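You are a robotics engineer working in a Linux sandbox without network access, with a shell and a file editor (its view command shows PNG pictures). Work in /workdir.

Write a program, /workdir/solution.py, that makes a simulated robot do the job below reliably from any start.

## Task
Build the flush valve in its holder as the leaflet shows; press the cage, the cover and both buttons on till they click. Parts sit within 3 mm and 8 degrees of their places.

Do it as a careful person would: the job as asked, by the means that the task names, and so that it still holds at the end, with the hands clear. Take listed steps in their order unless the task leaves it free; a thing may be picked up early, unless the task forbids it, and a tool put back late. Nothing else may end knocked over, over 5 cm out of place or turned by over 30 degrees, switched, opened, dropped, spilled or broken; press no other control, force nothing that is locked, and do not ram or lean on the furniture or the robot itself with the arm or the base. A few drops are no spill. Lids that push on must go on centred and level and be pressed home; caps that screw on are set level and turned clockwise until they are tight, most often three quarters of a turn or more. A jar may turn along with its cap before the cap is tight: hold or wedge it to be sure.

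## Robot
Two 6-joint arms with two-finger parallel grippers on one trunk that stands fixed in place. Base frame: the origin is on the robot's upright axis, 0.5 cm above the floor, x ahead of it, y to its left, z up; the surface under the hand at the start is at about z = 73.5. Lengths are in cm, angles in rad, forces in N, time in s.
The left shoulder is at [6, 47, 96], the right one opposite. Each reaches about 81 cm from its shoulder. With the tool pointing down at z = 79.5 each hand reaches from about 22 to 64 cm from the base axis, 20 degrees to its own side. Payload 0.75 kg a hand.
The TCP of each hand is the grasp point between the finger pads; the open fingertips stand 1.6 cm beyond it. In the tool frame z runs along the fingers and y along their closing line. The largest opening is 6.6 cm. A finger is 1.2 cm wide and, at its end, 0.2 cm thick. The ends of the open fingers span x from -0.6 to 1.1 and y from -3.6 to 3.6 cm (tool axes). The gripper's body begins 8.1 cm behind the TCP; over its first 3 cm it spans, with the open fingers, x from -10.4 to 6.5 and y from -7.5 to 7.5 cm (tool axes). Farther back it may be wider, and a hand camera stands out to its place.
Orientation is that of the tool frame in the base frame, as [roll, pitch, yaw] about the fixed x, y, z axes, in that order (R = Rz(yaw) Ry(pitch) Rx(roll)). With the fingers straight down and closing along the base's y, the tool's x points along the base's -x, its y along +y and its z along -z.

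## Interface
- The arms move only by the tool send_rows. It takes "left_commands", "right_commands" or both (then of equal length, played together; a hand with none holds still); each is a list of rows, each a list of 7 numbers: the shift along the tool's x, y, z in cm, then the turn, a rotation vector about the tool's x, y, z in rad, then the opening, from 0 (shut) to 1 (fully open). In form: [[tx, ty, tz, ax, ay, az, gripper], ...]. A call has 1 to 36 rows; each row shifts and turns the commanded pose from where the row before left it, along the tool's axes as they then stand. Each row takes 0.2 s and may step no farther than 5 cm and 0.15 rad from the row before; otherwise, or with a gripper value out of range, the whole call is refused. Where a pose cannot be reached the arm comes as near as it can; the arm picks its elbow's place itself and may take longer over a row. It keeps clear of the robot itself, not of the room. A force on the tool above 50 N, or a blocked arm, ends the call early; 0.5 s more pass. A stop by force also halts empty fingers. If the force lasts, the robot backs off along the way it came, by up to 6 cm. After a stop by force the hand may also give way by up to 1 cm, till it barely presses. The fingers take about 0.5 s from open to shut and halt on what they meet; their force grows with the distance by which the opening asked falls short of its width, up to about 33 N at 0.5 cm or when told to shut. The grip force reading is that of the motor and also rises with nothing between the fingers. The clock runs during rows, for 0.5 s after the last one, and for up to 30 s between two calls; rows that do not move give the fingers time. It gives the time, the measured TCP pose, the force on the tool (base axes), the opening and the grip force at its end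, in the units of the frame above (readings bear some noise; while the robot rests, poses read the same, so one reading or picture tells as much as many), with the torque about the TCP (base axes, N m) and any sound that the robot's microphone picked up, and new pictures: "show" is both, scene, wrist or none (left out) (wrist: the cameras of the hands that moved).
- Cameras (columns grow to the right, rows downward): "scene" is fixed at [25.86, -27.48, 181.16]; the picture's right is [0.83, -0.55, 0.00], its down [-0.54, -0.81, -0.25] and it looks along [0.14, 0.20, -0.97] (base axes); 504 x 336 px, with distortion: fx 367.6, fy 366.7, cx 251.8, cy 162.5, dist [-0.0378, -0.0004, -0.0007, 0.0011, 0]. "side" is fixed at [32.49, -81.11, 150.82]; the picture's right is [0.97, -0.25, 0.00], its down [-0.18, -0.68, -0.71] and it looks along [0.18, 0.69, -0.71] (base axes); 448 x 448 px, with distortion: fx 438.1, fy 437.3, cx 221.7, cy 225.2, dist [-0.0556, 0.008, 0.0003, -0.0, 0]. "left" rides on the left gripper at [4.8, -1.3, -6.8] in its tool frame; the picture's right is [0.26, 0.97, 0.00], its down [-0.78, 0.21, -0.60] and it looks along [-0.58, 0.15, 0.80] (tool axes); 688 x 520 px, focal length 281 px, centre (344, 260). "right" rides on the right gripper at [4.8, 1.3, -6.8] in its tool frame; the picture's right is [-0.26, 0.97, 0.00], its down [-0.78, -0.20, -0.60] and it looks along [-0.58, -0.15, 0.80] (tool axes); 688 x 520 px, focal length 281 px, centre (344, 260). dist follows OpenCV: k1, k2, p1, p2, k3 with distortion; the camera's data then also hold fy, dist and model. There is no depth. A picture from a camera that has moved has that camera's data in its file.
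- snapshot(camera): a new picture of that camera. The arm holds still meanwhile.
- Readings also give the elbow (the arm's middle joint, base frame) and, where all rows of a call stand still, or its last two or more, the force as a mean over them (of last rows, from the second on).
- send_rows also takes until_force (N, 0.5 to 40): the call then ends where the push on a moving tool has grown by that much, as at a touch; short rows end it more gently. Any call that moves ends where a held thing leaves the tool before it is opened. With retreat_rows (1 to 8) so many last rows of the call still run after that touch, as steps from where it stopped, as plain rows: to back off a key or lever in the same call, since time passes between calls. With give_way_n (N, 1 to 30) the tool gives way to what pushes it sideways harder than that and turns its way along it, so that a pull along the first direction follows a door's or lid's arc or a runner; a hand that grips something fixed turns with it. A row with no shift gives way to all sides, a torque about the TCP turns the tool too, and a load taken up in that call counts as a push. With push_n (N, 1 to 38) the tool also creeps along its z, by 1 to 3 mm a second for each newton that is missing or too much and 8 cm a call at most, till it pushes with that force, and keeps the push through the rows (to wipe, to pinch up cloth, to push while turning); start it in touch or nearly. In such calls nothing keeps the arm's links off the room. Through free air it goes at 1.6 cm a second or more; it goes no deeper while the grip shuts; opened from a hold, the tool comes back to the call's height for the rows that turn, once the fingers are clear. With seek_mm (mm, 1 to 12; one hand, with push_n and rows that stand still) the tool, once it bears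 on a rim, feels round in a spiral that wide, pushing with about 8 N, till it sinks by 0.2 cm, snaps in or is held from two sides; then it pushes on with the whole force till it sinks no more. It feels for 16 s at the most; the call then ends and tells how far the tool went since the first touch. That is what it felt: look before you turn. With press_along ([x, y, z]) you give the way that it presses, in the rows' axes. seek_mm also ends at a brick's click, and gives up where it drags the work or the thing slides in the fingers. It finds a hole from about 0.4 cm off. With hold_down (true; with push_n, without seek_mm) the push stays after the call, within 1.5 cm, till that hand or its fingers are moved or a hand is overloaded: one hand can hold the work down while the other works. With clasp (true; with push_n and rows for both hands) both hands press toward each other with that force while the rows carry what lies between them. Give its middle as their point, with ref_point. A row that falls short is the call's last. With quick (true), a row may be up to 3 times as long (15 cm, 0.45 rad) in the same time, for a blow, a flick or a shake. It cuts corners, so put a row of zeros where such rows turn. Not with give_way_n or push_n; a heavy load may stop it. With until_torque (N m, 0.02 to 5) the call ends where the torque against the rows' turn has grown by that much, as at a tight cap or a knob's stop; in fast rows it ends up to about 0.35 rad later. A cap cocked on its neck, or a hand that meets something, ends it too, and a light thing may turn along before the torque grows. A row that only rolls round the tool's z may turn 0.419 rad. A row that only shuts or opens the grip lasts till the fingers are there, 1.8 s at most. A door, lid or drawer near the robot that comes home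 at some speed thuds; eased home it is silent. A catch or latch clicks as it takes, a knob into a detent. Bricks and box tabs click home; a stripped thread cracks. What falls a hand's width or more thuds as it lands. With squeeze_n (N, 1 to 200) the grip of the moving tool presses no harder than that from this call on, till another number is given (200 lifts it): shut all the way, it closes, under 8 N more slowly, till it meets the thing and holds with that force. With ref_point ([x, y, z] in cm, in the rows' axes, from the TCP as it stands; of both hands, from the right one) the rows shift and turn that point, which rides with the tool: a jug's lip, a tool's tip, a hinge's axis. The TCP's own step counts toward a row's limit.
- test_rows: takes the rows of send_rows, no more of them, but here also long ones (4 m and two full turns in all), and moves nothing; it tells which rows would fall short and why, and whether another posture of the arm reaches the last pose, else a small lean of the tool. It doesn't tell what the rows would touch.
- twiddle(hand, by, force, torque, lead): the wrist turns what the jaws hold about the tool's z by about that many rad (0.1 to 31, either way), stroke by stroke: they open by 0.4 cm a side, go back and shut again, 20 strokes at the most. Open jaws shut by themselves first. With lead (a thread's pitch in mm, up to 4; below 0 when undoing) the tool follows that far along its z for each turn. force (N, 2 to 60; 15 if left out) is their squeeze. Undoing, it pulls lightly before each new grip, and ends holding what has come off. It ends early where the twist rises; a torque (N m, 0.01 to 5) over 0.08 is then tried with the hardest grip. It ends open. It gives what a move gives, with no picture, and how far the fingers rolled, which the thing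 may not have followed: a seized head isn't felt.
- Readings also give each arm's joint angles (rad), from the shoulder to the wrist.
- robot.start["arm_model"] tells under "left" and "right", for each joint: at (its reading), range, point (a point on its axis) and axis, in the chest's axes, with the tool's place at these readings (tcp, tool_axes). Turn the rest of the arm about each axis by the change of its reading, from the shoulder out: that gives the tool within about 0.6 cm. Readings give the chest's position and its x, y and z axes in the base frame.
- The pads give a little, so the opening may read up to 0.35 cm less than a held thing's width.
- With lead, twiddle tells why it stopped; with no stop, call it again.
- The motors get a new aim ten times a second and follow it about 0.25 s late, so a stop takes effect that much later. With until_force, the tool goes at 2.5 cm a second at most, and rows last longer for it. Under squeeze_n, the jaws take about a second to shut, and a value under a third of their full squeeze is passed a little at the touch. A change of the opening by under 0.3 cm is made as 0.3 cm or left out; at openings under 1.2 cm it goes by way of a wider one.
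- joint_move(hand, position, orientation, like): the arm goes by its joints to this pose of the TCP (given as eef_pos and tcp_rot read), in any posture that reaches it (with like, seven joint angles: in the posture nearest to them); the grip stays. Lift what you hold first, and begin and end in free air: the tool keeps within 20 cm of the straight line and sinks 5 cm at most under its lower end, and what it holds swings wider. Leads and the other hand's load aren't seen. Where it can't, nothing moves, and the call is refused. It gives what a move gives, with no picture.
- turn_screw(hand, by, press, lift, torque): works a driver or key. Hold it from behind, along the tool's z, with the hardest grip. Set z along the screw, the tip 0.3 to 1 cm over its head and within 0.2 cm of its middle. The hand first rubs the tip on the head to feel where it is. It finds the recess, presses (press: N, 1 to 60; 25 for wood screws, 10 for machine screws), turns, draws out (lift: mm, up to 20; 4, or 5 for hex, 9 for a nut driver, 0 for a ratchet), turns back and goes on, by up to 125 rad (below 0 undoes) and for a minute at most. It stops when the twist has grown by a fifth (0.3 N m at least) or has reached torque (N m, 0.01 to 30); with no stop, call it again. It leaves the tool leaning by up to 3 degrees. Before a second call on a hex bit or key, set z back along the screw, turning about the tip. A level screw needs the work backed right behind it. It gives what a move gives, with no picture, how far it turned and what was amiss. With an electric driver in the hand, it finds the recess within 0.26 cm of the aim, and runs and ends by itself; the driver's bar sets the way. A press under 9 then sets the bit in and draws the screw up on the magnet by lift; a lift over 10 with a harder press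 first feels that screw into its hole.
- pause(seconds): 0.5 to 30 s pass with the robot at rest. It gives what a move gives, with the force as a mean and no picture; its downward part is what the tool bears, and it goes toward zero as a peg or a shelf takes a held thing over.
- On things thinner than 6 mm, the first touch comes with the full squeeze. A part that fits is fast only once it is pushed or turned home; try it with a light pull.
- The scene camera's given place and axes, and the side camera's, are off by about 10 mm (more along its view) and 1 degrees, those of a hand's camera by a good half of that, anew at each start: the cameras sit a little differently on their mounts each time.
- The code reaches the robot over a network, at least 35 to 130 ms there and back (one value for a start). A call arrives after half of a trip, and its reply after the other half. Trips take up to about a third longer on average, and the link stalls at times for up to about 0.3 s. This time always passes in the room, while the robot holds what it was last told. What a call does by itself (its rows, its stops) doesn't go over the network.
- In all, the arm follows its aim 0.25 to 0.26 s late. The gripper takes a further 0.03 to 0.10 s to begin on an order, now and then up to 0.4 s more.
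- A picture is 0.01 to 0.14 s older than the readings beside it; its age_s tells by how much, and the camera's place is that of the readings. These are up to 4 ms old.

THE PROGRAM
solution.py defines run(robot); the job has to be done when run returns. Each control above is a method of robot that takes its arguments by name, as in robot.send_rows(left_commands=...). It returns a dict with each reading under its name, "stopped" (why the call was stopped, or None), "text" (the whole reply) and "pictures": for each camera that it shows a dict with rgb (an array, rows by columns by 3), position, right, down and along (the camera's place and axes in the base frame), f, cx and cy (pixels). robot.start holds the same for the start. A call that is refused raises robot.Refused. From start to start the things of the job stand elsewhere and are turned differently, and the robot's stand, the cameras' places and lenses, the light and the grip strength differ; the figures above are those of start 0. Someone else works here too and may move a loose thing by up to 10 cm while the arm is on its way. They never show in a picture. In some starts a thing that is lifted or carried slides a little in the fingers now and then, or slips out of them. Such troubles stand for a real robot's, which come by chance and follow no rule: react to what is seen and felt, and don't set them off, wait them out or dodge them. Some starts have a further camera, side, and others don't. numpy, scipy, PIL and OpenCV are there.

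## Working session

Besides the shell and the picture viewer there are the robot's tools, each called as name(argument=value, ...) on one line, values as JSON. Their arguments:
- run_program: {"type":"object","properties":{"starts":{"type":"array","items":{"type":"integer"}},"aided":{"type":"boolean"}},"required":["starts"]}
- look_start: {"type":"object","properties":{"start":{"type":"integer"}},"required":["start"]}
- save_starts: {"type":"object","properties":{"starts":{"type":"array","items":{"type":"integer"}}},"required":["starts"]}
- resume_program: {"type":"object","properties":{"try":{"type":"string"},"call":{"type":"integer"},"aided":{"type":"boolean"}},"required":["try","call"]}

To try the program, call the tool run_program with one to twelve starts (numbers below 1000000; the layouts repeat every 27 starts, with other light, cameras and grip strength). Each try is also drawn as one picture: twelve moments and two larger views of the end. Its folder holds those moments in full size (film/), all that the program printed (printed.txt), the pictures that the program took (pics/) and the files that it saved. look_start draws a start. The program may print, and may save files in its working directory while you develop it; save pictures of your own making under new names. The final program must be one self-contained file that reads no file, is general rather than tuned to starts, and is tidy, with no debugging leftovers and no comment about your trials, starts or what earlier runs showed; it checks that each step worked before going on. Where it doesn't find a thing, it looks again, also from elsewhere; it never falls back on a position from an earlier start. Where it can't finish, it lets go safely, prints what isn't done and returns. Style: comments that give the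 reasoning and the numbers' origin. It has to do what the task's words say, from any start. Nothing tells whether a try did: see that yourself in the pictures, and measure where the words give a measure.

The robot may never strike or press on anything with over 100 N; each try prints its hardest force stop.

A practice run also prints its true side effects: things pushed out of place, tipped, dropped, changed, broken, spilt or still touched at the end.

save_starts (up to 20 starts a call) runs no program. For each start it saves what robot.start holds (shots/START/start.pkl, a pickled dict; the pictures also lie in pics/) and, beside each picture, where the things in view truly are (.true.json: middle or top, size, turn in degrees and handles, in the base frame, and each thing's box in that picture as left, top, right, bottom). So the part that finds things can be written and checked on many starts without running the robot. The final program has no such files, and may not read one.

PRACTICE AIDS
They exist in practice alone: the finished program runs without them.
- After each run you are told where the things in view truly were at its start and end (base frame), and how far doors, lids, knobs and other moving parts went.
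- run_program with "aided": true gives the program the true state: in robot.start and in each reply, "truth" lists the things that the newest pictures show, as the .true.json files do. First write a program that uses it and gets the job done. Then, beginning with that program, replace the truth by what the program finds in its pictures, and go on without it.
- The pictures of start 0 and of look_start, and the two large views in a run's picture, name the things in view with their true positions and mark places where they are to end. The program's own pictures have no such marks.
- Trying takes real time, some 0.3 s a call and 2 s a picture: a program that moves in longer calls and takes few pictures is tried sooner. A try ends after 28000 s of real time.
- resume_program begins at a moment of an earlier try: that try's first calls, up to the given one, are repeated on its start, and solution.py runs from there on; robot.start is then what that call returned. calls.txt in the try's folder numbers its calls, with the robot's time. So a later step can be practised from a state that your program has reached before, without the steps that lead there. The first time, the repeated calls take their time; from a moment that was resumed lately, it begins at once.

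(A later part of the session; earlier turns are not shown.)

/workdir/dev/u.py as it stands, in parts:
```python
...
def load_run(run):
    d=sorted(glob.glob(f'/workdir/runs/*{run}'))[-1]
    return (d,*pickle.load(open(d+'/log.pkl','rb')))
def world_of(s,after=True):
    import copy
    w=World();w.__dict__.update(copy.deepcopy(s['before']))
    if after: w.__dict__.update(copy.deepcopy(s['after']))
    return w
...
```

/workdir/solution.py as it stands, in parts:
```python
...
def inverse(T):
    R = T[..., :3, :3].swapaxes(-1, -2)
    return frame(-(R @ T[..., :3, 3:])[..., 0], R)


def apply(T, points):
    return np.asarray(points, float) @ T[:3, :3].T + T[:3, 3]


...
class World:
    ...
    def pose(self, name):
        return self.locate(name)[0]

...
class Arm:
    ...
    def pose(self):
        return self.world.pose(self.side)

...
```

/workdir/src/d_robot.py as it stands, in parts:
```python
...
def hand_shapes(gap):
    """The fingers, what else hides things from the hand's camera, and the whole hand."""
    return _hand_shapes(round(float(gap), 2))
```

```bash
cd /workdir && cat src/e_parts.py src/f_world.py; cat dev/lg
```

```text
from d_robot import *  #DEV


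# ---------------------------------------------------------------------------
# The kit. The proportions were measured in close-up pictures; its actual size
# is one common scale that the program measures anew. Each part's frame has z
# along the valve's axis, from the part's foot, and x toward the overflow pipe.
# ---------------------------------------------------------------------------
WHITE, GREY, CHROME = (190, 190, 182), (115, 115, 122), (120, 120, 115)
# Where along x the overflow pipe stands, and the cover's lugs for the big and the small button.
PIPE_X = 5.15
LUGS = (-0.94, 1.29)


def button(half_width, dot):
    """A box with a bevelled top. The dot on it and the pocket below stand proud, so that their edges count."""
    xs, ys = np.outer((half_width, 1.66), (-1, 1))
    bevel = np.array([0.07, -0.07])
    return Shape(CHROME, [(0, ring(0, dot, 1.3, 1.43))],
                 [block(xs, ys, (0, 1.29)), block(xs, ys, (1.29, 1.39), tuple(xs + bevel), tuple(ys + bevel)),
                  block((-0.46, 0.46), (-0.93, 0.93), (-0.001, 0.1))], spacing=0.15, shiny=True)


SHAPES = {
    "holder": Shape(
        (60, 60, 64), [(0, [(2.23, 0.6), (3.43, 0.6), (3.43, 3.65), (3.15, 3.65), (3.15, 3.33), (2.23, 3.33)])],
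        [block((-5.61, 9.58), (-4.62, 4.62), (0, 0.6)), block((3.93, 6.47), (-2.15, 2.15), (0.6, 4.31))]
        + [block((4.3, 6.1), (1.72, 2.17), (4.31, 5.21), top_ys=(2.08, 2.17)) * (1, side, 1) for side in (1, -1)],
        spacing=0.35, shiny=True),
    "gasket": Shape((28, 28, 28), [(0, ring(2.23, 2.97, 0, 0.8))]),
    "seat": Shape(
        WHITE,
        [(0, [(1.79, 0), (2.08, 0), (2.08, 2.19), (2.97, 2.19), (2.97, 2.59), (2.16, 2.59), (2.16, 3.06),
              (2.01, 3.23), (1.79, 3.23)]),
         (0, [(0, 2.61), (0.39, 2.61), (0.39, 11.45), (0.2, 11.67), (0, 11.67)]),
         (PIPE_X, [(0, 2.24), (1.68, 2.24), (1.68, 4.67), (1.33, 4.67), (1.33, 2.65), (0, 2.65)])],
        [block((2.74, 3.75), (-0.96, 0.96), (2.17, 3.27)), block((-0.1, 0.1), (-1.8, 1.8), (1.81, 2.61))]),
    "seal": Shape((150, 40, 35), [(0, [(0.45, 0), (2.07, 0), (2.07, 0.27), (0.88, 0.27), (0.88, 1.11),
                                       (0.78, 1.21), (0.45, 1.21)])]),
    "tube": Shape(GREY, [(0, [(0.95, 0), (1.98, 0), (1.98, 1.09), (1.08, 1.09), (1.08, 7.12), (0.94, 7.26),
                              (0.45, 7.26), (0.45, 1.0), (0.95, 1.0)])]),
    "green float": Shape((45, 120, 60), [(0, ring(1.14, 2.08, 0, 1.98, 0.13))]),
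    "blue float": Shape((45, 85, 165), [(0, ring(1.14, 2.08, 0, 2.74, 0.13))]),
    "cage": Shape(
        WHITE, [(0, ring(2.23, 2.58, 0, 1.37)), (0, ring(2.23, 2.58, 6.14, 9.06))],
        [block((2.21, 2.50), (-0.60, 0.60), (1.27, 6.23), yaw=yaw * DEG) for yaw in (45, 135, 225, 315)]),
    "pipe": Shape(WHITE, [(0, ring(1.08, 1.28, 0, 12.08))]),
    "cover": Shape(
        GREY,
        [(0, [(0, 0), (2.16, 0), (2.16, 0.69), (2.65, 0.69), (2.65, 1.47), (2.56, 1.59), (0, 1.59)]),
         (PIPE_X, ring(1.37, 1.72, 0.81, 1.59))],
        [block((2.30, 3.73), (-0.88, 0.88), (0.81, 1.56))]
        + [block((x - 0.31, x + 0.31), (-0.79, 0.79), (1.59, 2.28), (x - 0.20, x + 0.20)) for x in LUGS]),
    "funnel": Shape((35, 135, 130), [(0, [(1.40, 0), (1.56, 0), (1.56, 1.44), (2.07, 2.75), (1.81, 2.75),
                                          (1.29, 1.40), (1.08, 1.40), (1.08, 1.18), (1.40, 1.18)])]),
    "big button": button(1.15, 0.64),
    "small button": button(0.71, 0.34),
}

# Grips are tried from all these sides of a part and at all these tilts to its axis.
AZIMUTHS, TILTS = np.meshgrid(np.arange(0, 360, 10) * DEG, np.arange(-180, 180, 5) * DEG, indexing="ij")
# Fingers that are to press on a part's top are first lined up this high over it.
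HOVER = 0.35


class Part:
    """What the leaflet and the part's shape say about handling it.

    host, place: the part that locates it, and where its origin lies in that part's frame.
    entries: heights above its place at which it meets a lead-in, from the top down.
    guide: the part that it meets first, if that one may stand a little off its host's axis.
    grips: heights and half widths at which the pads take it from its head's side and from its foot's.
    half_length: a box's half width along y.
    wall: how far from its axis it is taken, if it is too soft to be taken across.
    fit: whether it is "loose", "tight" or "clicks"; bite: how deep in a lead-in it is sure to be in.
    top: the x and z at which it can be pressed from above, and half the fingers' gap for that.
    folds: how many times it looks the same in a turn (0: round); reversible: also upside down.
    """

    def __init__(self, name, host, place, entries, *grips, folds=0, reversible=False, fit="loose",
                 bite=0.45, wall=0.0, half_length=0.0, guide=None, rubber=False, top=None):
        self.name, self.shape, self.host, self.entries = name, SHAPES[name], host, entries
        self.place = np.array([place[0], 0.0, place[1]])
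        heights, half_widths = (np.where(np.abs(TILTS) < 92 * DEG, *ends) for ends in zip(grips[0], grips[-1]))
        self.grip_points, self.boxy = np.multiply.outer(heights, UP), half_length > 0
        # Every second tilt takes the wall on the other side.
        self.aside = np.outer((-1) ** np.arange(TILTS.shape[1]), (0, wall, 0))
        across_box = np.round(half_widths * np.abs(np.sin(AZIMUTHS)) + half_length * np.abs(np.cos(AZIMUTHS)), 2)
        self.half_widths = across_box if self.boxy else half_widths
        self.askew = self.boxy * np.round(np.abs(wrap(AZIMUTHS, 90 * DEG)), 2)
        self.folds, self.reversible, self.rubber, self.top = folds, reversible, rubber, top
        self.tight, self.clicks, self.bite = fit != "loose", fit == "clicks", bite
        # Lightly held rubber is pushed by the fingers' lowest corners, and cocks unless these lie on
        # its axis (at 45 degrees). Best of all, at 80 degrees, the fingers' edges lie flat on it.
        self.cocking = (rubber and self.tight) * ~np.isclose(TILTS, 80 * DEG) * (1.5 + 4 * np.abs(TILTS - 45 * DEG))
        # The point that has to meet the guide's axis.
        self.guide, self.nose = guide, np.array([PIPE_X * (guide == "pipe"), 0, 0])
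        self.spins = np.linspace(0, 2 * np.pi, folds or 24, endpoint=False)
        # A mostly round part matches a picture fairly well at any of these turns from the true one.
        self.false_spins = frame(R=rot_z(np.arange(15, 360 // folds if folds and not self.boxy else 0, 15) * DEG))
        self.carrier = "holder" if host == "holder" else "seat"

    def turned_like(self, T, other):
        """The pose T, turned as near to another as leaves the part looking the same."""
        yaw = yaw_of(inverse(T) @ other)
        return T @ frame(R=rot_z(yaw - (wrap(yaw, 2 * np.pi / self.folds) if self.folds else 0)))

    def from_above(self):
        """A twin whose grips are ways to press it: with the tips on a solid top, with level edges across a ring."""
        x, z, half_gap = self.top
        twin = Part(self.name, self.host, self.place[::2], self.entries, (z + HOVER, half_gap))
        twin.grip_points[..., 0] = x
        point, tilts = (EDGE, [80]) if half_gap else (TIP, range(5, 50))
        twin.aside, twin.cocking = PAD - point, np.where(np.isin(np.round(TILTS / DEG), tilts), 0, np.inf)
        return twin

    def rests(self):
        """The turns that lay it on each face it can rest on, upright first; its axis leans toward x."""
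        points = self.shape.points - self.shape.skin.mean(0)
        faces = ConvexHull(points).equations
        downs = [-UP]
        for face in faces[np.argsort(-faces[:, 3])] if self.host else ():
            down = face[:3] * (1, 1, -1 if self.reversible and face[2] > 0 else 1)
            # It rests on a face of its hull if tipping it a little, whichever way, doesn't lower its middle.
            tipped = rot_z(np.arange(12) * 30 * DEG) @ rot_y(10 * DEG)[2] @ swing(UP, face[:3]).T
            stable = np.all((points @ tipped.T).max(0) > -face[3] - 0.02)
            alike = rot_z(np.linspace(0, 2 * np.pi, (self.folds or 36) + 1)) @ down
            if stable and np.max(alike @ np.transpose(downs)) < np.cos(15 * DEG):
                downs.append(down)
        turns = [swing(down, -UP) for down in downs]
        return [R if abs(R[2, 2]) > 0.999 else rot_z(-np.arctan2(R[1, 2], R[0, 2])) @ R for R in turns]

    def attitudes(self, step):
        """For each face that it can rest on, its turns at every step of yaw that makes it look different."""
        for rest in self.rests:
            folds = (self.folds or 360) if abs(rest[2, 2]) > 0.999 else 1 + self.reversible
            yield rot_z(np.arange(0, 2 * np.pi / folds - 1e-6, step)) @ rest

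    def resting(self, R, spot, scale):
        """Its pose when it lies on the table turned by R, with its middle over a spot."""
        middle = R @ self.shape.middle * scale
        return frame((*(spot[:2] - middle[:2]), -scale * np.min(self.shape.points @ R[2])), R)


# In the leaflet's order. Places and entries follow from stacking the shapes above; grips lie
# high enough for the fingers to clear the part's neighbours once it is home.
PARTS = {part.name: part for part in (
    Part("holder", None, (0, 0), (), (0, 0), folds=1),
    Part("gasket", "holder", (0, 3.5), (0.3,), (0.95, 0.4), reversible=True, wall=2.57, rubber=True),
    Part("seat", "holder", (0, 2.19), (2.15, 1.15), (7.0, 0.39), (0.9, 2.08), folds=1, guide="gasket"),
    Part("seal", "seat", (0, 3.27), (8.4,), (1.23, 0.88), (0.1, 2.07), fit="tight", bite=0.15, rubber=True),
    Part("tube", "seat", (0, 3.68), (7.05,), (5.0, 1.08), (0.55, 1.98)),
    Part("green float", "tube", (0, 1.12), (6.15,), (1.3, 2.08), reversible=True),
    Part("blue float", "tube", (0, 3.11), (4.15,), (1.8, 2.08), reversible=True),
    Part("cage", "seat", (0, 2.61), (6.9, 0.7), (7.7, 2.57), (0.7, 2.57), folds=4, fit="clicks",
         guide="blue float", top=(0, 9.06, 1.98)),
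    Part("pipe", "seat", (PIPE_X, 2.6), (2.07,), (7.5, 1.28), reversible=True, fit="tight", top=(0, 12.08, 0.83)),
    Part("cover", "cage", (0, 8.39), (2.87, 0.67), (1.4, 2.65), (1.0, 2.65), folds=1, fit="clicks",
         guide="pipe", top=(np.mean(LUGS), 1.59, 0)),
    Part("funnel", "pipe", (0, 10.92), (1.16,), (2.6, 2.08), (0.6, 1.56)),
    Part("big button", "cover", (LUGS[0], 1.58), (0.68,), (1.0, 1.15), (0.45, 1.15), folds=2, fit="clicks",
         half_length=1.66, top=(0, 1.4, 0)),
    Part("small button", "cover", (LUGS[1], 1.58), (0.68,), (1.0, 0.71), (0.45, 0.71), folds=2, fit="clicks",
         half_length=1.66, top=(0, 1.4, 0)))}
from e_parts import *  #DEV


# ---------------------------------------------------------------------------
# What is believed about the room: one Kalman filter over the arms' errors, the
# cameras' mounts, the kit's scale and every part's pose. Its frame is the base
# frame lowered onto the table top.
# ---------------------------------------------------------------------------
# What is left of a tool's error once its arm's constant errors are known.
PLAY = spread(0.05, 0.15 * DEG)


class World:
    """Named poses, each given in its parent's frame, and named numbers, with one covariance."""

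    def __init__(self):
        self.value, self.parent, self.slot, self.prior = {}, dict.fromkeys(PARTS), {}, {}
        self.joints, self.gap = {}, {}
        self.missing, self.trust = set(PARTS), dict.fromkeys(PARTS, 1.0)
        # A click that is heard is put down to the part in work.
        self.in_work, self.clicked, self.handled = None, set(), set()
        self.cov = np.zeros((0, 0))
        self.put("scale", np.ones(1), np.eye(1) * 0.04 ** 2)
        # The description puts the table at about 73.5, give or take a centimetre or so.
        self.put("robot", frame(-73.5 * UP), spread((0, 0, 1.2), 0))
        for side, shoulder in SHOULDER.items():
            self.put(side + " shoulder", shoulder, spread((0.4, 0.3, 0.15), 0.3 * DEG), "robot")
            self.put(side + " offsets", np.zeros(6), spread(0.5 * DEG, 3 * DEG))
            self.put(side, frame(), PLAY, side + " shoulder")

    @property
    def scale(self):
        return self.value["scale"][0]

    @property
    def things(self):
        return [name for name in PARTS if name in self.value]

    def loose(self, name):
        return name != "holder" and self.parent[name] is None

    def footing(self, part, T, shift, angle):
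        """The doubt about a part on the table: it may be shifted, turned or rolled, but it touches.

        One that fell near the holder may also lie on its plate, 6 mm higher, or lean on it.
        """
        perched = part.name in self.handled and SHAPES["holder"].distance(
            self.pose("holder")[None], apply(T, part.shape.skin))[0] < 0.5
        lift, lean = (0.4, 10 * DEG) if perched else (0.02, 0.004)
        A = adjoint(inverse(T) @ frame(apply(T, part.shape.middle)))
        rolls = part.folds in (0, 4)
        return A @ spread((shift, shift, lift), (lean, lean, angle)) @ A.T + spread(0, UP * angle * rolls)

    def put(self, name, value, cov, parent=None):
        """Sets an unknown afresh, forgetting what was known of it."""
        if name not in self.slot:
            self.slot[name] = slice(len(self.cov), len(self.cov) + len(cov))
            self.cov = np.pad(self.cov, (0, len(cov)))
        self.value[name], self.parent[name], self.prior[name] = value, parent, cov
        self.loosen(name, cov, keep=0)

    def loosen(self, name, cov, keep=1.0):
        slot = self.slot[name]
        self.cov[slot] *= keep
        self.cov[:, slot] *= keep
        self.cov[slot, slot] += cov

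    def start_over(self):
        """Keeps all values, but is only twice as sure of each as when it was first set."""
        for name, cov in self.prior.items():
            self.loosen(name, cov / 4, keep=0)

    def read_arm(self, side, q, gap):
        """Takes new readings; the play is a new one once the joints have turned by some 15 degrees."""
        keep = np.exp(-length(q - self.joints.get(side, q)) / 0.25)
        self.value[side] = nudge(keep * offset(frame(), self.value[side]))
        self.loosen(side, (1 - keep ** 2) * PLAY, keep)
        self.joints[side], self.gap[side] = q, gap

    def locate(self, name):
        """A frame's pose, and how it is nudged by a change of each unknown."""
        if name is None:
            return frame(), np.zeros((6, len(self.cov)))
        T, J = self.locate(self.parent[name])
        if name in SHOULDER:
            q = self.joints[name] + self.value[name + " offsets"]
            T, J = T @ tool_at(q), adjoint(inverse(tool_at(q))) @ J
            J[:, self.slot[name + " offsets"]] += jacobian(q)
        J = adjoint(inverse(self.value[name])) @ J
        J[:, self.slot[name]] += np.eye(6)
        return T @ self.value[name], J

    def pose(self, name):
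        return self.locate(name)[0]

    def hand_over(self, name, parent):
        """Lets a thing ride on another parent from now on, where it is."""
        (T, J), (P, K) = self.locate(name), self.locate(parent)
        self.value[name], self.parent[name] = inverse(P) @ T, parent
        change = np.eye(len(self.cov))
        change[self.slot[name]] = J - adjoint(inverse(T) @ P) @ K
        self.cov = change @ self.cov @ change.T

    def relabel(self, name, motion):
        """Swaps a part's frame for another in which the part looks the same."""
        self.value[name] = self.value[name] @ motion
        slot, A = self.slot[name], adjoint(inverse(motion))
        self.cov[slot] = A @ self.cov[slot]
        self.cov[:, slot] = self.cov[:, slot] @ A.T

    def seen_from(self, camera, name):
        """A thing's pose in a camera, and how a Fit's seven unknowns depend on those of the filter."""
        (T, J), (C, K) = self.locate(name), self.locate(camera)
        J = np.r_[J - adjoint(inverse(T) @ C) @ K, np.zeros((1, len(self.cov)))]
        J[6, self.slot["scale"]] = name not in SHOULDER
        return inverse(C) @ T, J

    def learn(self, J, fit):
        reach = self.cov @ J.T
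        change = reach @ fit.pull
        self.cov -= reach @ np.linalg.solve(np.eye(7) + fit.information @ (J @ reach + fit.slack),
                                            fit.information) @ reach.T
        self.cov = (self.cov + self.cov.T) / 2
        # The filter is linear: correcting an arm by an angle leaves errors of about its square, 40 cm out.
        bend = sum(np.sum(change[self.slot[side + " offsets"]] ** 2) for side in SHOULDER)
        for name, value in self.value.items():
            step = change[self.slot[name]]
            self.value[name] = value @ nudge(step) if value.ndim == 2 else value + step
            if value.ndim == 2 and self.parent[name] in (None, "robot"):
                self.loosen(name, spread(40 * bend, bend))

    def tool_at(self, side, q):
        """Where the tool truly is when the joints read q."""
        return self.pose(side + " shoulder") @ tool_at(q + self.value[side + " offsets"]) @ self.value[side]

    def joints_for(self, side, T):
        """What the joints read when the tool truly is at T."""
        T = inverse(self.pose(side + " shoulder")) @ T @ inverse(self.value[side])
        return joints_for(T) - self.value[side + " offsets"]

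    def solids(self):
        """Everything that can hide something, by name: shape, pose and scale."""
        found = {name: (SHAPES[name], self.pose(name), self.scale) for name in self.things}
        for side, q in self.joints.items():
            fingers, rest, _ = hand_shapes(self.gap[side])
            links = self.pose(side + " shoulder") @ np.array(joint_frames(q))
            found.update({side: (fingers, self.pose(side), 1), side + " hand": (rest, self.pose(side), 1),
                          side + " upper arm": (LINK, links[1], 1), side + " forearm": (LINK, links[2], 1)})
        return found
#!/bin/bash
# lg RUN FROM TO [exclude regex]
awk -v a=$2 -v b=$3 '$1>=a && $1<=b' $(ls -d /workdir/runs/*$1 | tail -1)/log.txt | grep -Ev "${4:-zzzz}" | cut -c1-${W:-150}
```

```bash
cd /workdir && W=170 dev/lg 031_start229 555 687 "settle|aim" | head -90
```

```text
555 #214 r 6
555 placed [9.2 8.6] [0.8 0.6 0.4 0.4 -0.5 0. ]
555 == big button
555 plan big button right tilt 40 stops 0 costs 0.72 2.79
557 #215 r 6
561 #216 r 5
562 gap 3.15 expected 3.20 27.10
564 #217 r 2 big button:0.78/1.3
567 #218 r 3 big button:0.79/0.8
568 #219 l 12 big button:0.67/2.0
568 error [5.1 1.2 39.2 -0.6 -0.8 -0.7] [3.6 1.3 39.4 -0.8 -0.8 -1.3]
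569 sink 0 [0. 2. 30.2 0.6 0.1 0.1] [-8.0, -6.4, 0.2] 3.15
570 sink 0 [-1. 2.9 15. 1. 0.4 0.2] [3.5, 2.7, 1.4] 3.15
571 #220 r 4 big button:0.73/2.2
572 #221 l 12 big button:0.70/1.2
572 error [-1. 2.9 15. 1. 0.4 0.2] [-1.2 3.2 14.8 0.8 -0.3 0.5]
577 sink 0 [0.2 0.9 5. 0.3 -0.4 -0.1] [-5.1, -5.0, 2.3] 3.15
578 sink 1 [-0.1 -0.1 1.2 -0.2 0.1 0.2] [-6.8, -6.8, 0.1] 3.15
580 #222 r 2
581 #223 l 11 big button:0.72/1.7
581 error [0.7 -0.3 2.2 -0.3 0. 0.3] [0.4 -0.2 1.9 -0.9 -3.3 1. ]
582 sink 0 [-0.5 0.2 1.6 -0.4 -0.1 0.2] [-7.0, -6.7, -0.4] 3.15
583 sink 4 [0.3 0. 1. -0.3 -0.2 -0.1] [-2.5, -4.0, 6.0] 3.15
584 sink 5 [-0.1 0.3 1.1 -0.2 -0.1 -0. ] [-3.9, -3.9, 5.5] 3.15
585 sink 9 [-0.1 0.1 0.9 -0.2 -0.2 -0. ] [0.6, 1.9, 9.5] 3.15
586 sink 12 [-0.1 -0.8 0.4 -0.2 -0.1 0.1] [-4.2, -4.3, 12.9] 3.15
587 sink 16 [-0.1 -0.9 0.2 -0.2 -0.4 -0.5] [5.3, 6.3, 17.8] 3.15
588 sink 19 [-0.2 -0.7 0.1 -0.3 -0.1 -0.3] [-4.3, -4.9, 19.4] 3.15
589 sink 20 [-0.3 -0.5 0.1 -0.2 -0. -0.1] [-4.7, -4.9, 18.2] 3.15
591 #224 r 2
592 #225 l 11 big button:0.72/1.1
592 error [1.6 -0.2 0.9 0.2 -0.6 -0.2] [1.7 -0.5 1. -0.3 -1.7 0.3]
594 sink 0 [-1.6 0.8 1.9 0. 0. -0. ] [-6.1, -6.3, -0.3] 3.15
595 sink 0 [-1. 0. 2. -0.2 -0.1 -0. ] [1.6, 0.6, 1.2] 3.15
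596 sink 4 [-0.5 0.3 1.1 -0.1 -0.3 -0.2] [-3.4, -5.2, 6.7] 3.15
597 sink 5 [0. 0.1 1. -0.2 -0.6 -0.2] [4.4, 4.6, 9.4] 3.15
598 sink 9 [-0.5 0.2 0.9 -0.3 -0.4 -0.2] [1.1, -1.0, 9.9] 3.15
599 sink 13 [-0.2 -0.1 0.3 -0.3 -0.1 -0.1] [-1.8, -1.8, 14.7] 3.15
600 sink 13 [-0.3 -0.1 0.4 -0.3 0.1 0. ] [-3.3, -4.4, 13.4] 3.15
601 sink 17 [-0.5 -0.1 0.4 0. -0.3 -0.1] [-3.9, -3.1, 16.3] 3.15
602 sink 20 [-0.4 -0.4 0.3 -0.4 0.2 0.2] [-5.2, -5.6, 19.7] 3.15
603 sink 24 [0.3 -0.6 0.5 -0.3 0. -0.2] [3.9, 3.4, 26.5] 3.15
604 !! {'heard': 'snap'}
604 sink 28 [-0.8 -0.6 -0.8 -0.5 0. -0. ] [0.3, 1.4, 29.2] 3.17
606 #226 r 3
607 #227 l 11 big button:0.73/1.3
607 error [-1.1 -0.2 -0.4 -0.4 0. 0. ] [-1.1 -0.1 -0. -1.1 -2.7 -0.7]
610 #228 l 4 seat:0.35/0.6 pipe:0.29/0.9 cover:0.28/1.0 cage:0.23/1.0 funnel:0.16/0.5 green float:0.16/0.5
611 #229 r 0 cover:0.22/0.5 funnel:0.12/1.3 big button:0.23/3.0
611 choose [5.5 5.3 5.3 5.1]
611 choose [6.4 6.4 5.1 5.4 5.2 5.3 4.9 5.2 5.1 4.9 5.4 6.5 6.1 6.3 5.8 5.5 4.6 5.4 5.3 5.1 5.7 5.5 5.6 6. 6.1 5.2 6.3 5.8 5. 5. 5.7 5.3 5.1 5.6 5.3 4.8]
611 placed [6.8 1.9] [ 7.1 -11.9 12.2 17.3 0.1 -2.4]
611 plan big button left tilt 50 stops 0 costs 0.75 1.73
614 #230 l 1 cover:0.16/0.6 cage:0.32/2.5 big button:0.20/0.8 funnel:0.08/1.0
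618 #231 l 1 cover:0.18/1.9 cage:0.17/2.4 big button:0.19/1.2 funnel:0.10/1.1
621 gap 0.00 expected 3.20 21.10
623 SETBACK big button the fingers missed it
625 #232 l 3 cover:0.16/1.4 cage:0.21/1.9 big button:0.22/0.8 funnel:0.17/0.8
627 !! {'heard': 'thud, thud, thud'}
628 #233 r 2 seat:0.24/3.2 pipe:0.24/1.3 cover:0.22/2.4 cage:0.15/1.5 funnel:0.21/2.9 big button:0.35/2.8 green float:0.20/0.7
630 #234 l 0
632 #235 r 0
634 #236 l 4 cover:0.13/0.4 cage:0.26/1.1
637 #237 r 3 cage:0.18/0.6
639 #238 l 0
641 #239 r 0
643 #240 l 3 cover:0.14/0.9 cage:0.27/1.2 funnel:0.10/0.3 big button:0.24/1.3
645 #241 r 3 cage:0.39/1.7 cover:0.10/1.4 funnel:0.10/0.4 big button:0.23/0.5
647 #242 l 2
649 #243 r 1
651 #244 l 3 cover:0.17/1.0 cage:0.25/2.0 funnel:0.08/0.2 big button:0.23/1.0
653 #245 r 1 seat:0.26/1.7 pipe:0.27/1.9 cover:0.19/1.0 cage:0.20/1.2 funnel:0.09/0.9 big button:0.20/0.4
655 #246 l 3 seat:0.38/0.9
657 #247 r 1
659 #248 l 4 cover:0.15/0.5 cage:0.23/1.0 funnel:0.08/0.6
661 #249 r 3 seat:0.30/2.1 cover:0.14/0.8 cage:0.15/0.9 funnel:0.10/0.2 big button:0.27/1.7
663 #250 r 0
665 #251 l 0
667 #252 l 0
670 #253 l 1
673 #254 r 0
675 #255 l 0
677 #256 r 1
680 #257 l 0
684 #258 l 4
685 #259 r 1 pipe:0.21/1.6 cover:0.18/1.2 cage:0.16/1.9 funnel:0.08/0.6 big button:0.20/0.7 green float:0.16/1.1
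685 choose [2. 2. 1.8 2. ]
685 choose [2.2 2.2 2.3 2.1 2.1 1.8 1.9 2. 2.1 2.2 2.2 2.1 2. 2. 2.2 2.1 1.8 2. 1.8 2.1 1.8 1.9 1.9 2. 1.9 2. 2. 2.1 2.1 2.2 2. 2.1 2.2 2.1 1.9 1.9]
685 placed [0. 2.] [-0.4 2.7 9.5 10.6 -10.8 -6.1]
687 sim 1030.60 real 2457.62 pictures 260
```

```bash
cd /workdir && cat dev/debug_tail.py | head -80; cat dev/sv.py | head -40; ls runs/031_start229 | grep -v '^s[0-9]' 
```

```text
# ======================= development only =======================
import pickle, time, traceback, os, sys
np.set_printoptions(precision=2, suppress=True, linewidth=220)
LOG = []
STATE = dict(calls=0, t=0.0, pics=0, truth={})
T0 = time.time()
def note(*a):
    LOG.append(" ".join((f"{STATE['calls']} " + ' '.join(str(np.round(x, 1)) if isinstance(x, np.ndarray) else f'{x:.2f}' if isinstance(x, (float, np.floating)) else str(x) for x in a)).replace("[ ", "[").split()))
class Spy:
    def __init__(s, robot): s.robot = robot; s.start = robot.start; s.Refused = robot.Refused
    def __getattr__(s, k):
        def f(**kw):
            STATE['calls'] += 1
            r = getattr(s.robot, k)(**kw)
            STATE['t'] = r.get('time_s', STATE['t'])
            for t in r.get('truth', []): STATE['truth'][t['name']] = t
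            extra = {n: v for n, v in r.items() if v and not n.startswith(('left', 'right', 'chest')) and n not in ('text', 'time_s', 'truth', 'pictures', 'taken', 'stops so far')}
            if extra: note('   !!', extra)
            CALLS.append((STATE['calls'], k, kw, {n: v for n, v in r.items() if n not in ('pictures',)}))
            return r
        return f
CALLS = []
SIGHTS = []
def _snap(w): return {k: (v.copy() if hasattr(v, 'copy') else v) for k, v in w.__dict__.items()}
_review, _search = Sight.review, Sight.search
def review(self, *a, **k):
    before = _snap(self.world)
    out = _review(self, *a, **k)
    n = len(SIGHTS)
    cv2.imwrite(f's{n:03d}.jpg', self.picture.rgb[:, :, ::-1], [cv2.IMWRITE_JPEG_QUALITY, 97, cv2.IMWRITE_JPEG_SAMPLING_FACTOR, cv2.IMWRITE_JPEG_SAMPLING_FACTOR_444])
    after = _snap(self.world); after.pop('cov')
    SIGHTS.append(dict(n=n, call=STATE['calls'], camera=self.camera, f=self.picture.f, centre=self.picture.centre, before=before, after=after, truth=dict(STATE['truth']),
                       pix={k: f._pixels()[0].astype(np.float32) for k, f in self.fits.items() if f.support}, sup={k: (f.support, f.surprise, f.amount) for k, f in self.fits.items() if f.support}))
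    note(f'   #{n}', self.camera[0], len(self.seen), ' '.join(f"{k}:{f.support:.2f}/{f.surprise:.1f}" for k, f in self.fits.items() if f.support and f.amount > 30 and (f.merit < .4 or f.surprise > 4.5 or self.world.parent[k] in SHOULDER)))
    return out
def search(self, *a):
    m = set(self.world.missing); t = time.time(); _search(self, *a)
    if m - self.world.missing: note('   found', [(n, round(float(self.world.trust[n]), 2)) for n in m - self.world.missing], 'missing', len(self.world.missing) if len(self.world.missing) > 3 else self.world.missing, time.time() - t)
Sight.review, Sight.search = review, search
_run = run
def run(robot):
    try:
        _run(Spy(robot))
    except Exception:
        note(traceback.format_exc()); print(traceback.format_exc()[-600:])
    note('sim', STATE['t'], 'real', time.time() - T0, 'pictures', len(SIGHTS))
    print(LOG[-1])
    open('log.txt', 'w').write('\n'.join(LOG) + '\n')
    pickle.dump((SIGHTS, CALLS), open('log.pkl', 'wb'))
# show sights of a run: sv.py RUN n1 n2 ... [-w whole picture] [name to zoom on]
from u import *
a=sys.argv[1:];d=sorted(glob.glob(f'/workdir/runs/*{a[0]}*'))[-1]
S,C=pickle.load(open(d+'/log.pkl','rb'));ims=[]
names=[x for x in a[1:] if x[0].isalpha()];size=[int(x[2:]) for x in a if x.startswith('-s')] or [380]
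for n in [int(x) for x in a[1:] if x.isdigit()]:
    s=S[n];rgb=cv2.imread(f'{d}/s{n:03d}.jpg')[:,:,::-1].copy()
    Ps=[] if '-n' in a else list(s['pix'].values());box=[v for k,v in s['pix'].items() if any(k.startswith(x) for x in names)]
    if box: im=overlay(rgb,Ps,size[0],25,box)
    else: im=overlay(rgb,Ps,500,0,[np.array([[0,0],[688,520]])])[61:439]
    ims.append(label(im,f"{n} {s['camera'][0]}"))
mont(ims,min(len(ims),1540//ims[0].shape[1]))
calls.txt
film
film.png
log.pkl
log.txt
pics
printed.txt
solution.py
```

```bash
cd /workdir && cat > /tmp/t.py <<'E'
from u import *
d,S,C=load_run('031_start229')
for c in C:
    if 603<=c[0]<=613:
        r=c[3]
        print(c[0],c[1],{k:(np.round(np.array(v),2).tolist() if k.endswith('commands') else v) for k,v in c[2].items()} if c[0] in (605,608,609) else '', r.get('right_finger_gap'), r.get('right_gripper_force'), r.get('right_force'), r.get('right_eef_pos'), r.get('stopped'), r.get('time_s'))
for n in (226,227,228,229,230,231,232,233):
    t=S[n]['truth']
    print(n,{k:(v.get('middle') or v.get('top'),v.get('turn')) for k,v in t.items() if any(x in k for x in ('seat','big'))})
print(S[228]['truth'].keys())
E
dev/py /tmp/t.py; python3 dev/sv.py 031_start229 226 227 228 229 230 231 -n
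```

```text
603 send_rows  3.15 27.1 [3.9, 3.4, 26.5] [48.09, 6.37, 89.49] None 860.0
604 send_rows  3.17 27.0 [0.3, 1.4, 29.2] [48.08, 6.26, 89.36] None 861.9
605 send_rows {'right_commands': [[-0.21, -0.01, -0.21, 0.0, -0.01, -0.0, 0.0], [-0.42, -0.02, -0.43, 0.0, -0.01, -0.0, 0.0], [-0.63, -0.03, -0.64, 0.01, -0.02, -0.0, 0.0], [-0.63, -0.03, -0.64, 0.01, -0.02, -0.0, 0.0], [-0.64, -0.03, -0.63, 0.01, -0.02, -0.0, 0.0], [-0.64, -0.03, -0.63, 0.01, -0.02, -0.0, 0.0], [-0.64, -0.03, -0.63, 0.01, -0.02, -0.0, 0.0], [-0.65, -0.03, -0.62, 0.01, -0.02, -0.0, 0.0], [-0.43, -0.02, -0.41, 0.0, -0.01, -0.0, 0.0], [-0.22, -0.01, -0.2, 0.0, -0.01, -0.0, 0.0]]} 3.15 27.5 [-6.4, -6.1, 0.2] [48.04, 6.23, 89.4] None 864.5
606 snapshot  None None None None None None
607 snapshot  None None None None None None
608 send_rows {'right_commands': [[0.0, 0.0, 0.0, 0.0, 0.0, 0.0, 0.75]]} 4.97 0.1 [1.7, 1.0, 0.9] [48.03, 6.26, 89.31] None 866.7
609 send_rows {'right_commands': [[-0.21, 0.01, -0.31, 0.0, -0.0, -0.0, 0.75], [-0.41, 0.02, -0.62, 0.0, -0.01, -0.0, 0.75], [-0.53, 0.03, -0.98, 0.0, -0.01, -0.0, 0.75], [-0.29, 0.01, -1.08, 0.0, 0.0, 0.0, 0.75], [-0.28, 0.0, -1.08, 0.0, 0.0, 0.01, 0.75], [-0.25, -0.02, -1.09, 0.0, 0.0, 0.0, 0.75], [-0.24, -0.04, -1.09, 0.0, 0.0, -0.0, 0.75], [-0.45, -0.1, -1.02, 0.01, -0.01, -0.0, 0.75], [-0.35, -0.06, -0.66, 0.0, -0.01, -0.0, 0.75], [-0.11, -0.0, -0.36, 0.0, -0.0, -0.0, 0.75]]} 4.83 23.1 [-0.1, -0.1, -4.7] [47.95, 3.99, 95.3] None 869.4
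610 snapshot  None None None None None None
611 snapshot  None None None None None None
612 send_rows  4.81 22.3 [2.8, 1.5, -0.6] [29.72, -41.98, 101.77] None 877.3
613 send_rows  4.81 22.3 [3.2, 0.4, 0.0] [29.68, -42.0, 101.74] None 880.3
226 {'valve seat': (None, None), 'big button': (None, None)}
227 {'valve seat': (None, None), 'big button': (None, None)}
228 {'valve seat': (None, None), 'big button': (None, None)}
229 {'valve seat': (None, None), 'big button': (None, None)}
230 {'valve seat': (None, None), 'big button': (None, None)}
231 {'valve seat': (None, None), 'big button': (None, None)}
232 {'valve seat': (None, None), 'big button': (None, None)}
233 {'valve seat': (None, None), 'big button': (None, None)}
dict_keys(['tank gasket', 'valve seat', 'valve seal', 'lift tube', 'green float', 'blue float', 'overflow pipe', 'overflow funnel', 'valve cage', 'top cover', 'big button', 'small button', 'valve leaflet'])
```

View /tmp/a.png

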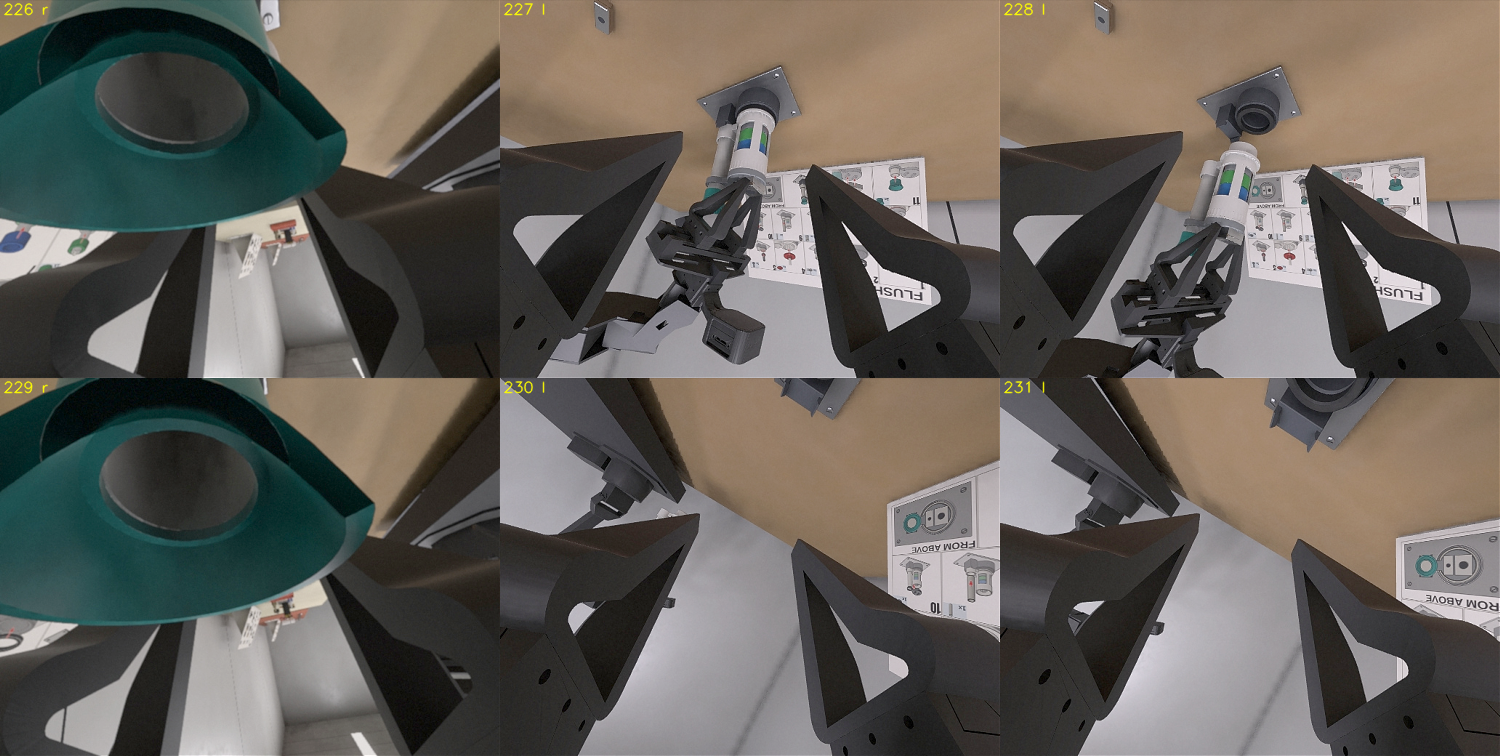

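```bash
cd /workdir && cat > /tmp/t.py <<'E'
from u import *
d,S,C=load_run('031_start229')
ims=[]
for n,(x,y) in ((227,(330,260)),(228,(305,330))):
    im=cv2.imread(f'{d}/s{n:03d}.jpg')[y-70:y+70,x-70:x+70]
    ims.append(cv2.resize(im,None,fx=5,fy=5,interpolation=cv2.INTER_CUBIC))
cv2.imwrite('/tmp/a.png',np.hstack(ims))
for n in (226,227,228,229):
    t=S[n]['truth']
    print(n,[t[k] for k in ('top cover','big button')])
w=world_of(S[227])
from solution import *
print(w.scale, w.value['big button'])
T=w.pose('right'); Cv=w.pose('cover')
for g in (3.15,4.95):
    P=apply(inverse(Cv)@T, hand_shapes(g)[0].corners)
    print(g, P[np.argsort(P[:,2])[:6]])
E
dev/py /tmp/t.py; cat src/d_robot.py | sed -n 60,118p
```

```text
226 [{'name': 'top cover', 'centre': [48.0, 3.5, 87.3], 'size': [9.2, 5.2, 2.2], 'yaw': -92.0, 'tilt': 0, 'foot_top_z': [86.2, 88.4]}, {'name': 'big button', 'centre': [48.1, 6.4, 88.4], 'size': [2.3, 3.2, 1.3], 'yaw': 88.0, 'tilt': 1, 'foot_top_z': [87.7, 89.1]}]
227 [{'name': 'top cover', 'centre': [48.0, 3.5, 87.3], 'size': [9.2, 5.2, 2.2], 'yaw': -92.0, 'tilt': 0, 'foot_top_z': [86.2, 88.4]}, {'name': 'big button', 'centre': [48.1, 6.4, 88.4], 'size': [2.3, 3.2, 1.3], 'yaw': 88.0, 'tilt': 1, 'foot_top_z': [87.7, 89.1]}]
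228 [{'name': 'top cover', 'centre': [47.9, 1.4, 93.6], 'size': [9.2, 5.2, 2.2], 'yaw': -91.0, 'tilt': 3, 'foot_top_z': [92.2, 94.9]}, {'name': 'big button', 'centre': [47.9, 4.2, 94.8], 'size': [2.3, 3.2, 1.3], 'yaw': 88.0, 'tilt': 3, 'foot_top_z': [94.0, 95.5]}]
229 [{'name': 'top cover', 'centre': [47.9, 1.4, 93.6], 'size': [9.2, 5.2, 2.2], 'yaw': -91.0, 'tilt': 3, 'foot_top_z': [92.2, 94.9]}, {'name': 'big button', 'centre': [47.9, 4.2, 94.8], 'size': [2.3, 3.2, 1.3], 'yaw': 88.0, 'tilt': 3, 'foot_top_z': [94.0, 95.5]}]
0.9652145683616541 [[-0.85  0.01 -0.53  0.89]
 [-0.01  1.    0.04 -0.05]
 [ 0.53  0.04 -0.85  1.67]
 [ 0.    0.    0.    1.  ]]
3.15 [[-0.88  1.73  1.57]
 [-0.87  1.57  1.57]
 [-0.87 -1.58  1.63]
 [-0.87 -1.75  1.63]
 [-1.7   1.74  2.12]
 [-1.7   1.58  2.13]]
4.95 [[-0.88  2.63  1.55]
 [-0.88  2.47  1.55]
 [-0.87 -2.48  1.64]
 [-0.87 -2.65  1.65]
 [-1.7   2.64  2.11]
 [-1.7   2.48  2.11]]


def levers(q):
    """The lever that the tool's weight has on each joint, signed like the rise it makes."""
    frames = joint_frames(q)
    return np.stack([np.cross(F[..., :3, axis], (frames[-1] - F)[..., :3, 3])[..., 2]
                     for F, axis in zip(frames, JOINT_AXES)], -1)


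def jacobian(q):
    """The nudge of the tool, in its own axes, for a turn of each joint."""
    frames = joint_frames(q)
    back = inverse(frames[-1])
    return np.array([adjoint(back @ F)[:, 3 + axis] for F, axis in zip(frames, JOINT_AXES)]).T


def strain(q):
    """How awkward a posture is: 0 when easy, about 1 for each joint at a limit, infinite beyond."""
    room = np.minimum(q - LOWEST, HIGHEST - q) / (np.array([10, 5, 25, 90, 25, 50]) * DEG)
    return np.where(room.min(-1) < 0, np.inf, np.sum(np.maximum(1 - room, 0) ** 2, -1))


def body_room(poses, shape):
    """How far a solid stays from the deck and the shoulders, for poses in the base frame."""
    room = np.full(len(poses), 9.0)
    near = (poses[:, 0, :3] @ shape.corners.T).min(1) + poses[:, 0, 3] < DECK[0] + 4
    x, y, z = (poses[near, :3, :3] @ shape.skin.T + poses[near, :3, 3:]).transpose(1, 0, 2)
    axis = SHOULDER["left"][:2, 3]
    room[near] = np.minimum(np.maximum(x - DECK[0], z - DECK[1]),
                            np.hypot(x - axis[0], np.abs(y) - axis[1]) - COLUMN).min(1)
    return room


def leaning(azimuth, tilt):
    """The tool's axes with a level closing line, the fingers tilted from straight down to an azimuth.

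    With a positive tilt the hand's camera is underneath.
    """
    return rot_z(azimuth) @ rot_y(-tilt) @ DOWN


@functools.lru_cache(maxsize=None)
def _hand_shapes(gap):
    finger = block((-1.75, 1.694), (0.435, 2.126), (-2.8, 1.6), (-0.159, 0.836), (0, 0.166))
    knuckle = block((-2.8, 2.6), (0.7, 3.1), (-8.1, -2.5), (-1.8, 1.8), (0.35, 2.6))
    fingers, knuckles = ([(b + (0, gap / 2, 0)) * (1, side, 1) for side in (1, -1)] for b in (finger, knuckle))
    rest = knuckles + [block((-3.5, 3.5), (-7.5, 7.5), (-11.5, -8.1)),    # rail
                       block((-3.5, 3.5), (-4, 4), (-22, -11.5)),         # motors
                       block((-11.1, -3.5), (-2.3, 2.3), (-14, -9.3))]    # bracket
    camera = block((3.3, 6.5), (-3, 3), (-9.5, -6.3))
    tips = Shape(BLACK, blocks=fingers, spacing=0.12)
    # The fingers' roots lie inside the knuckles, and show no edges.
    tips.creases = tips.creases[tips.points[:, 2] > -2.5]
    return tips, Shape(BLACK, blocks=rest, spacing=1.5), Shape(BLACK, blocks=fingers + rest + [camera], spacing=0.8)


def hand_shapes(gap):
    """The fingers, what else hides things from the hand's camera, and the whole hand."""
    return _hand_shapes(round(float(gap), 2))
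```

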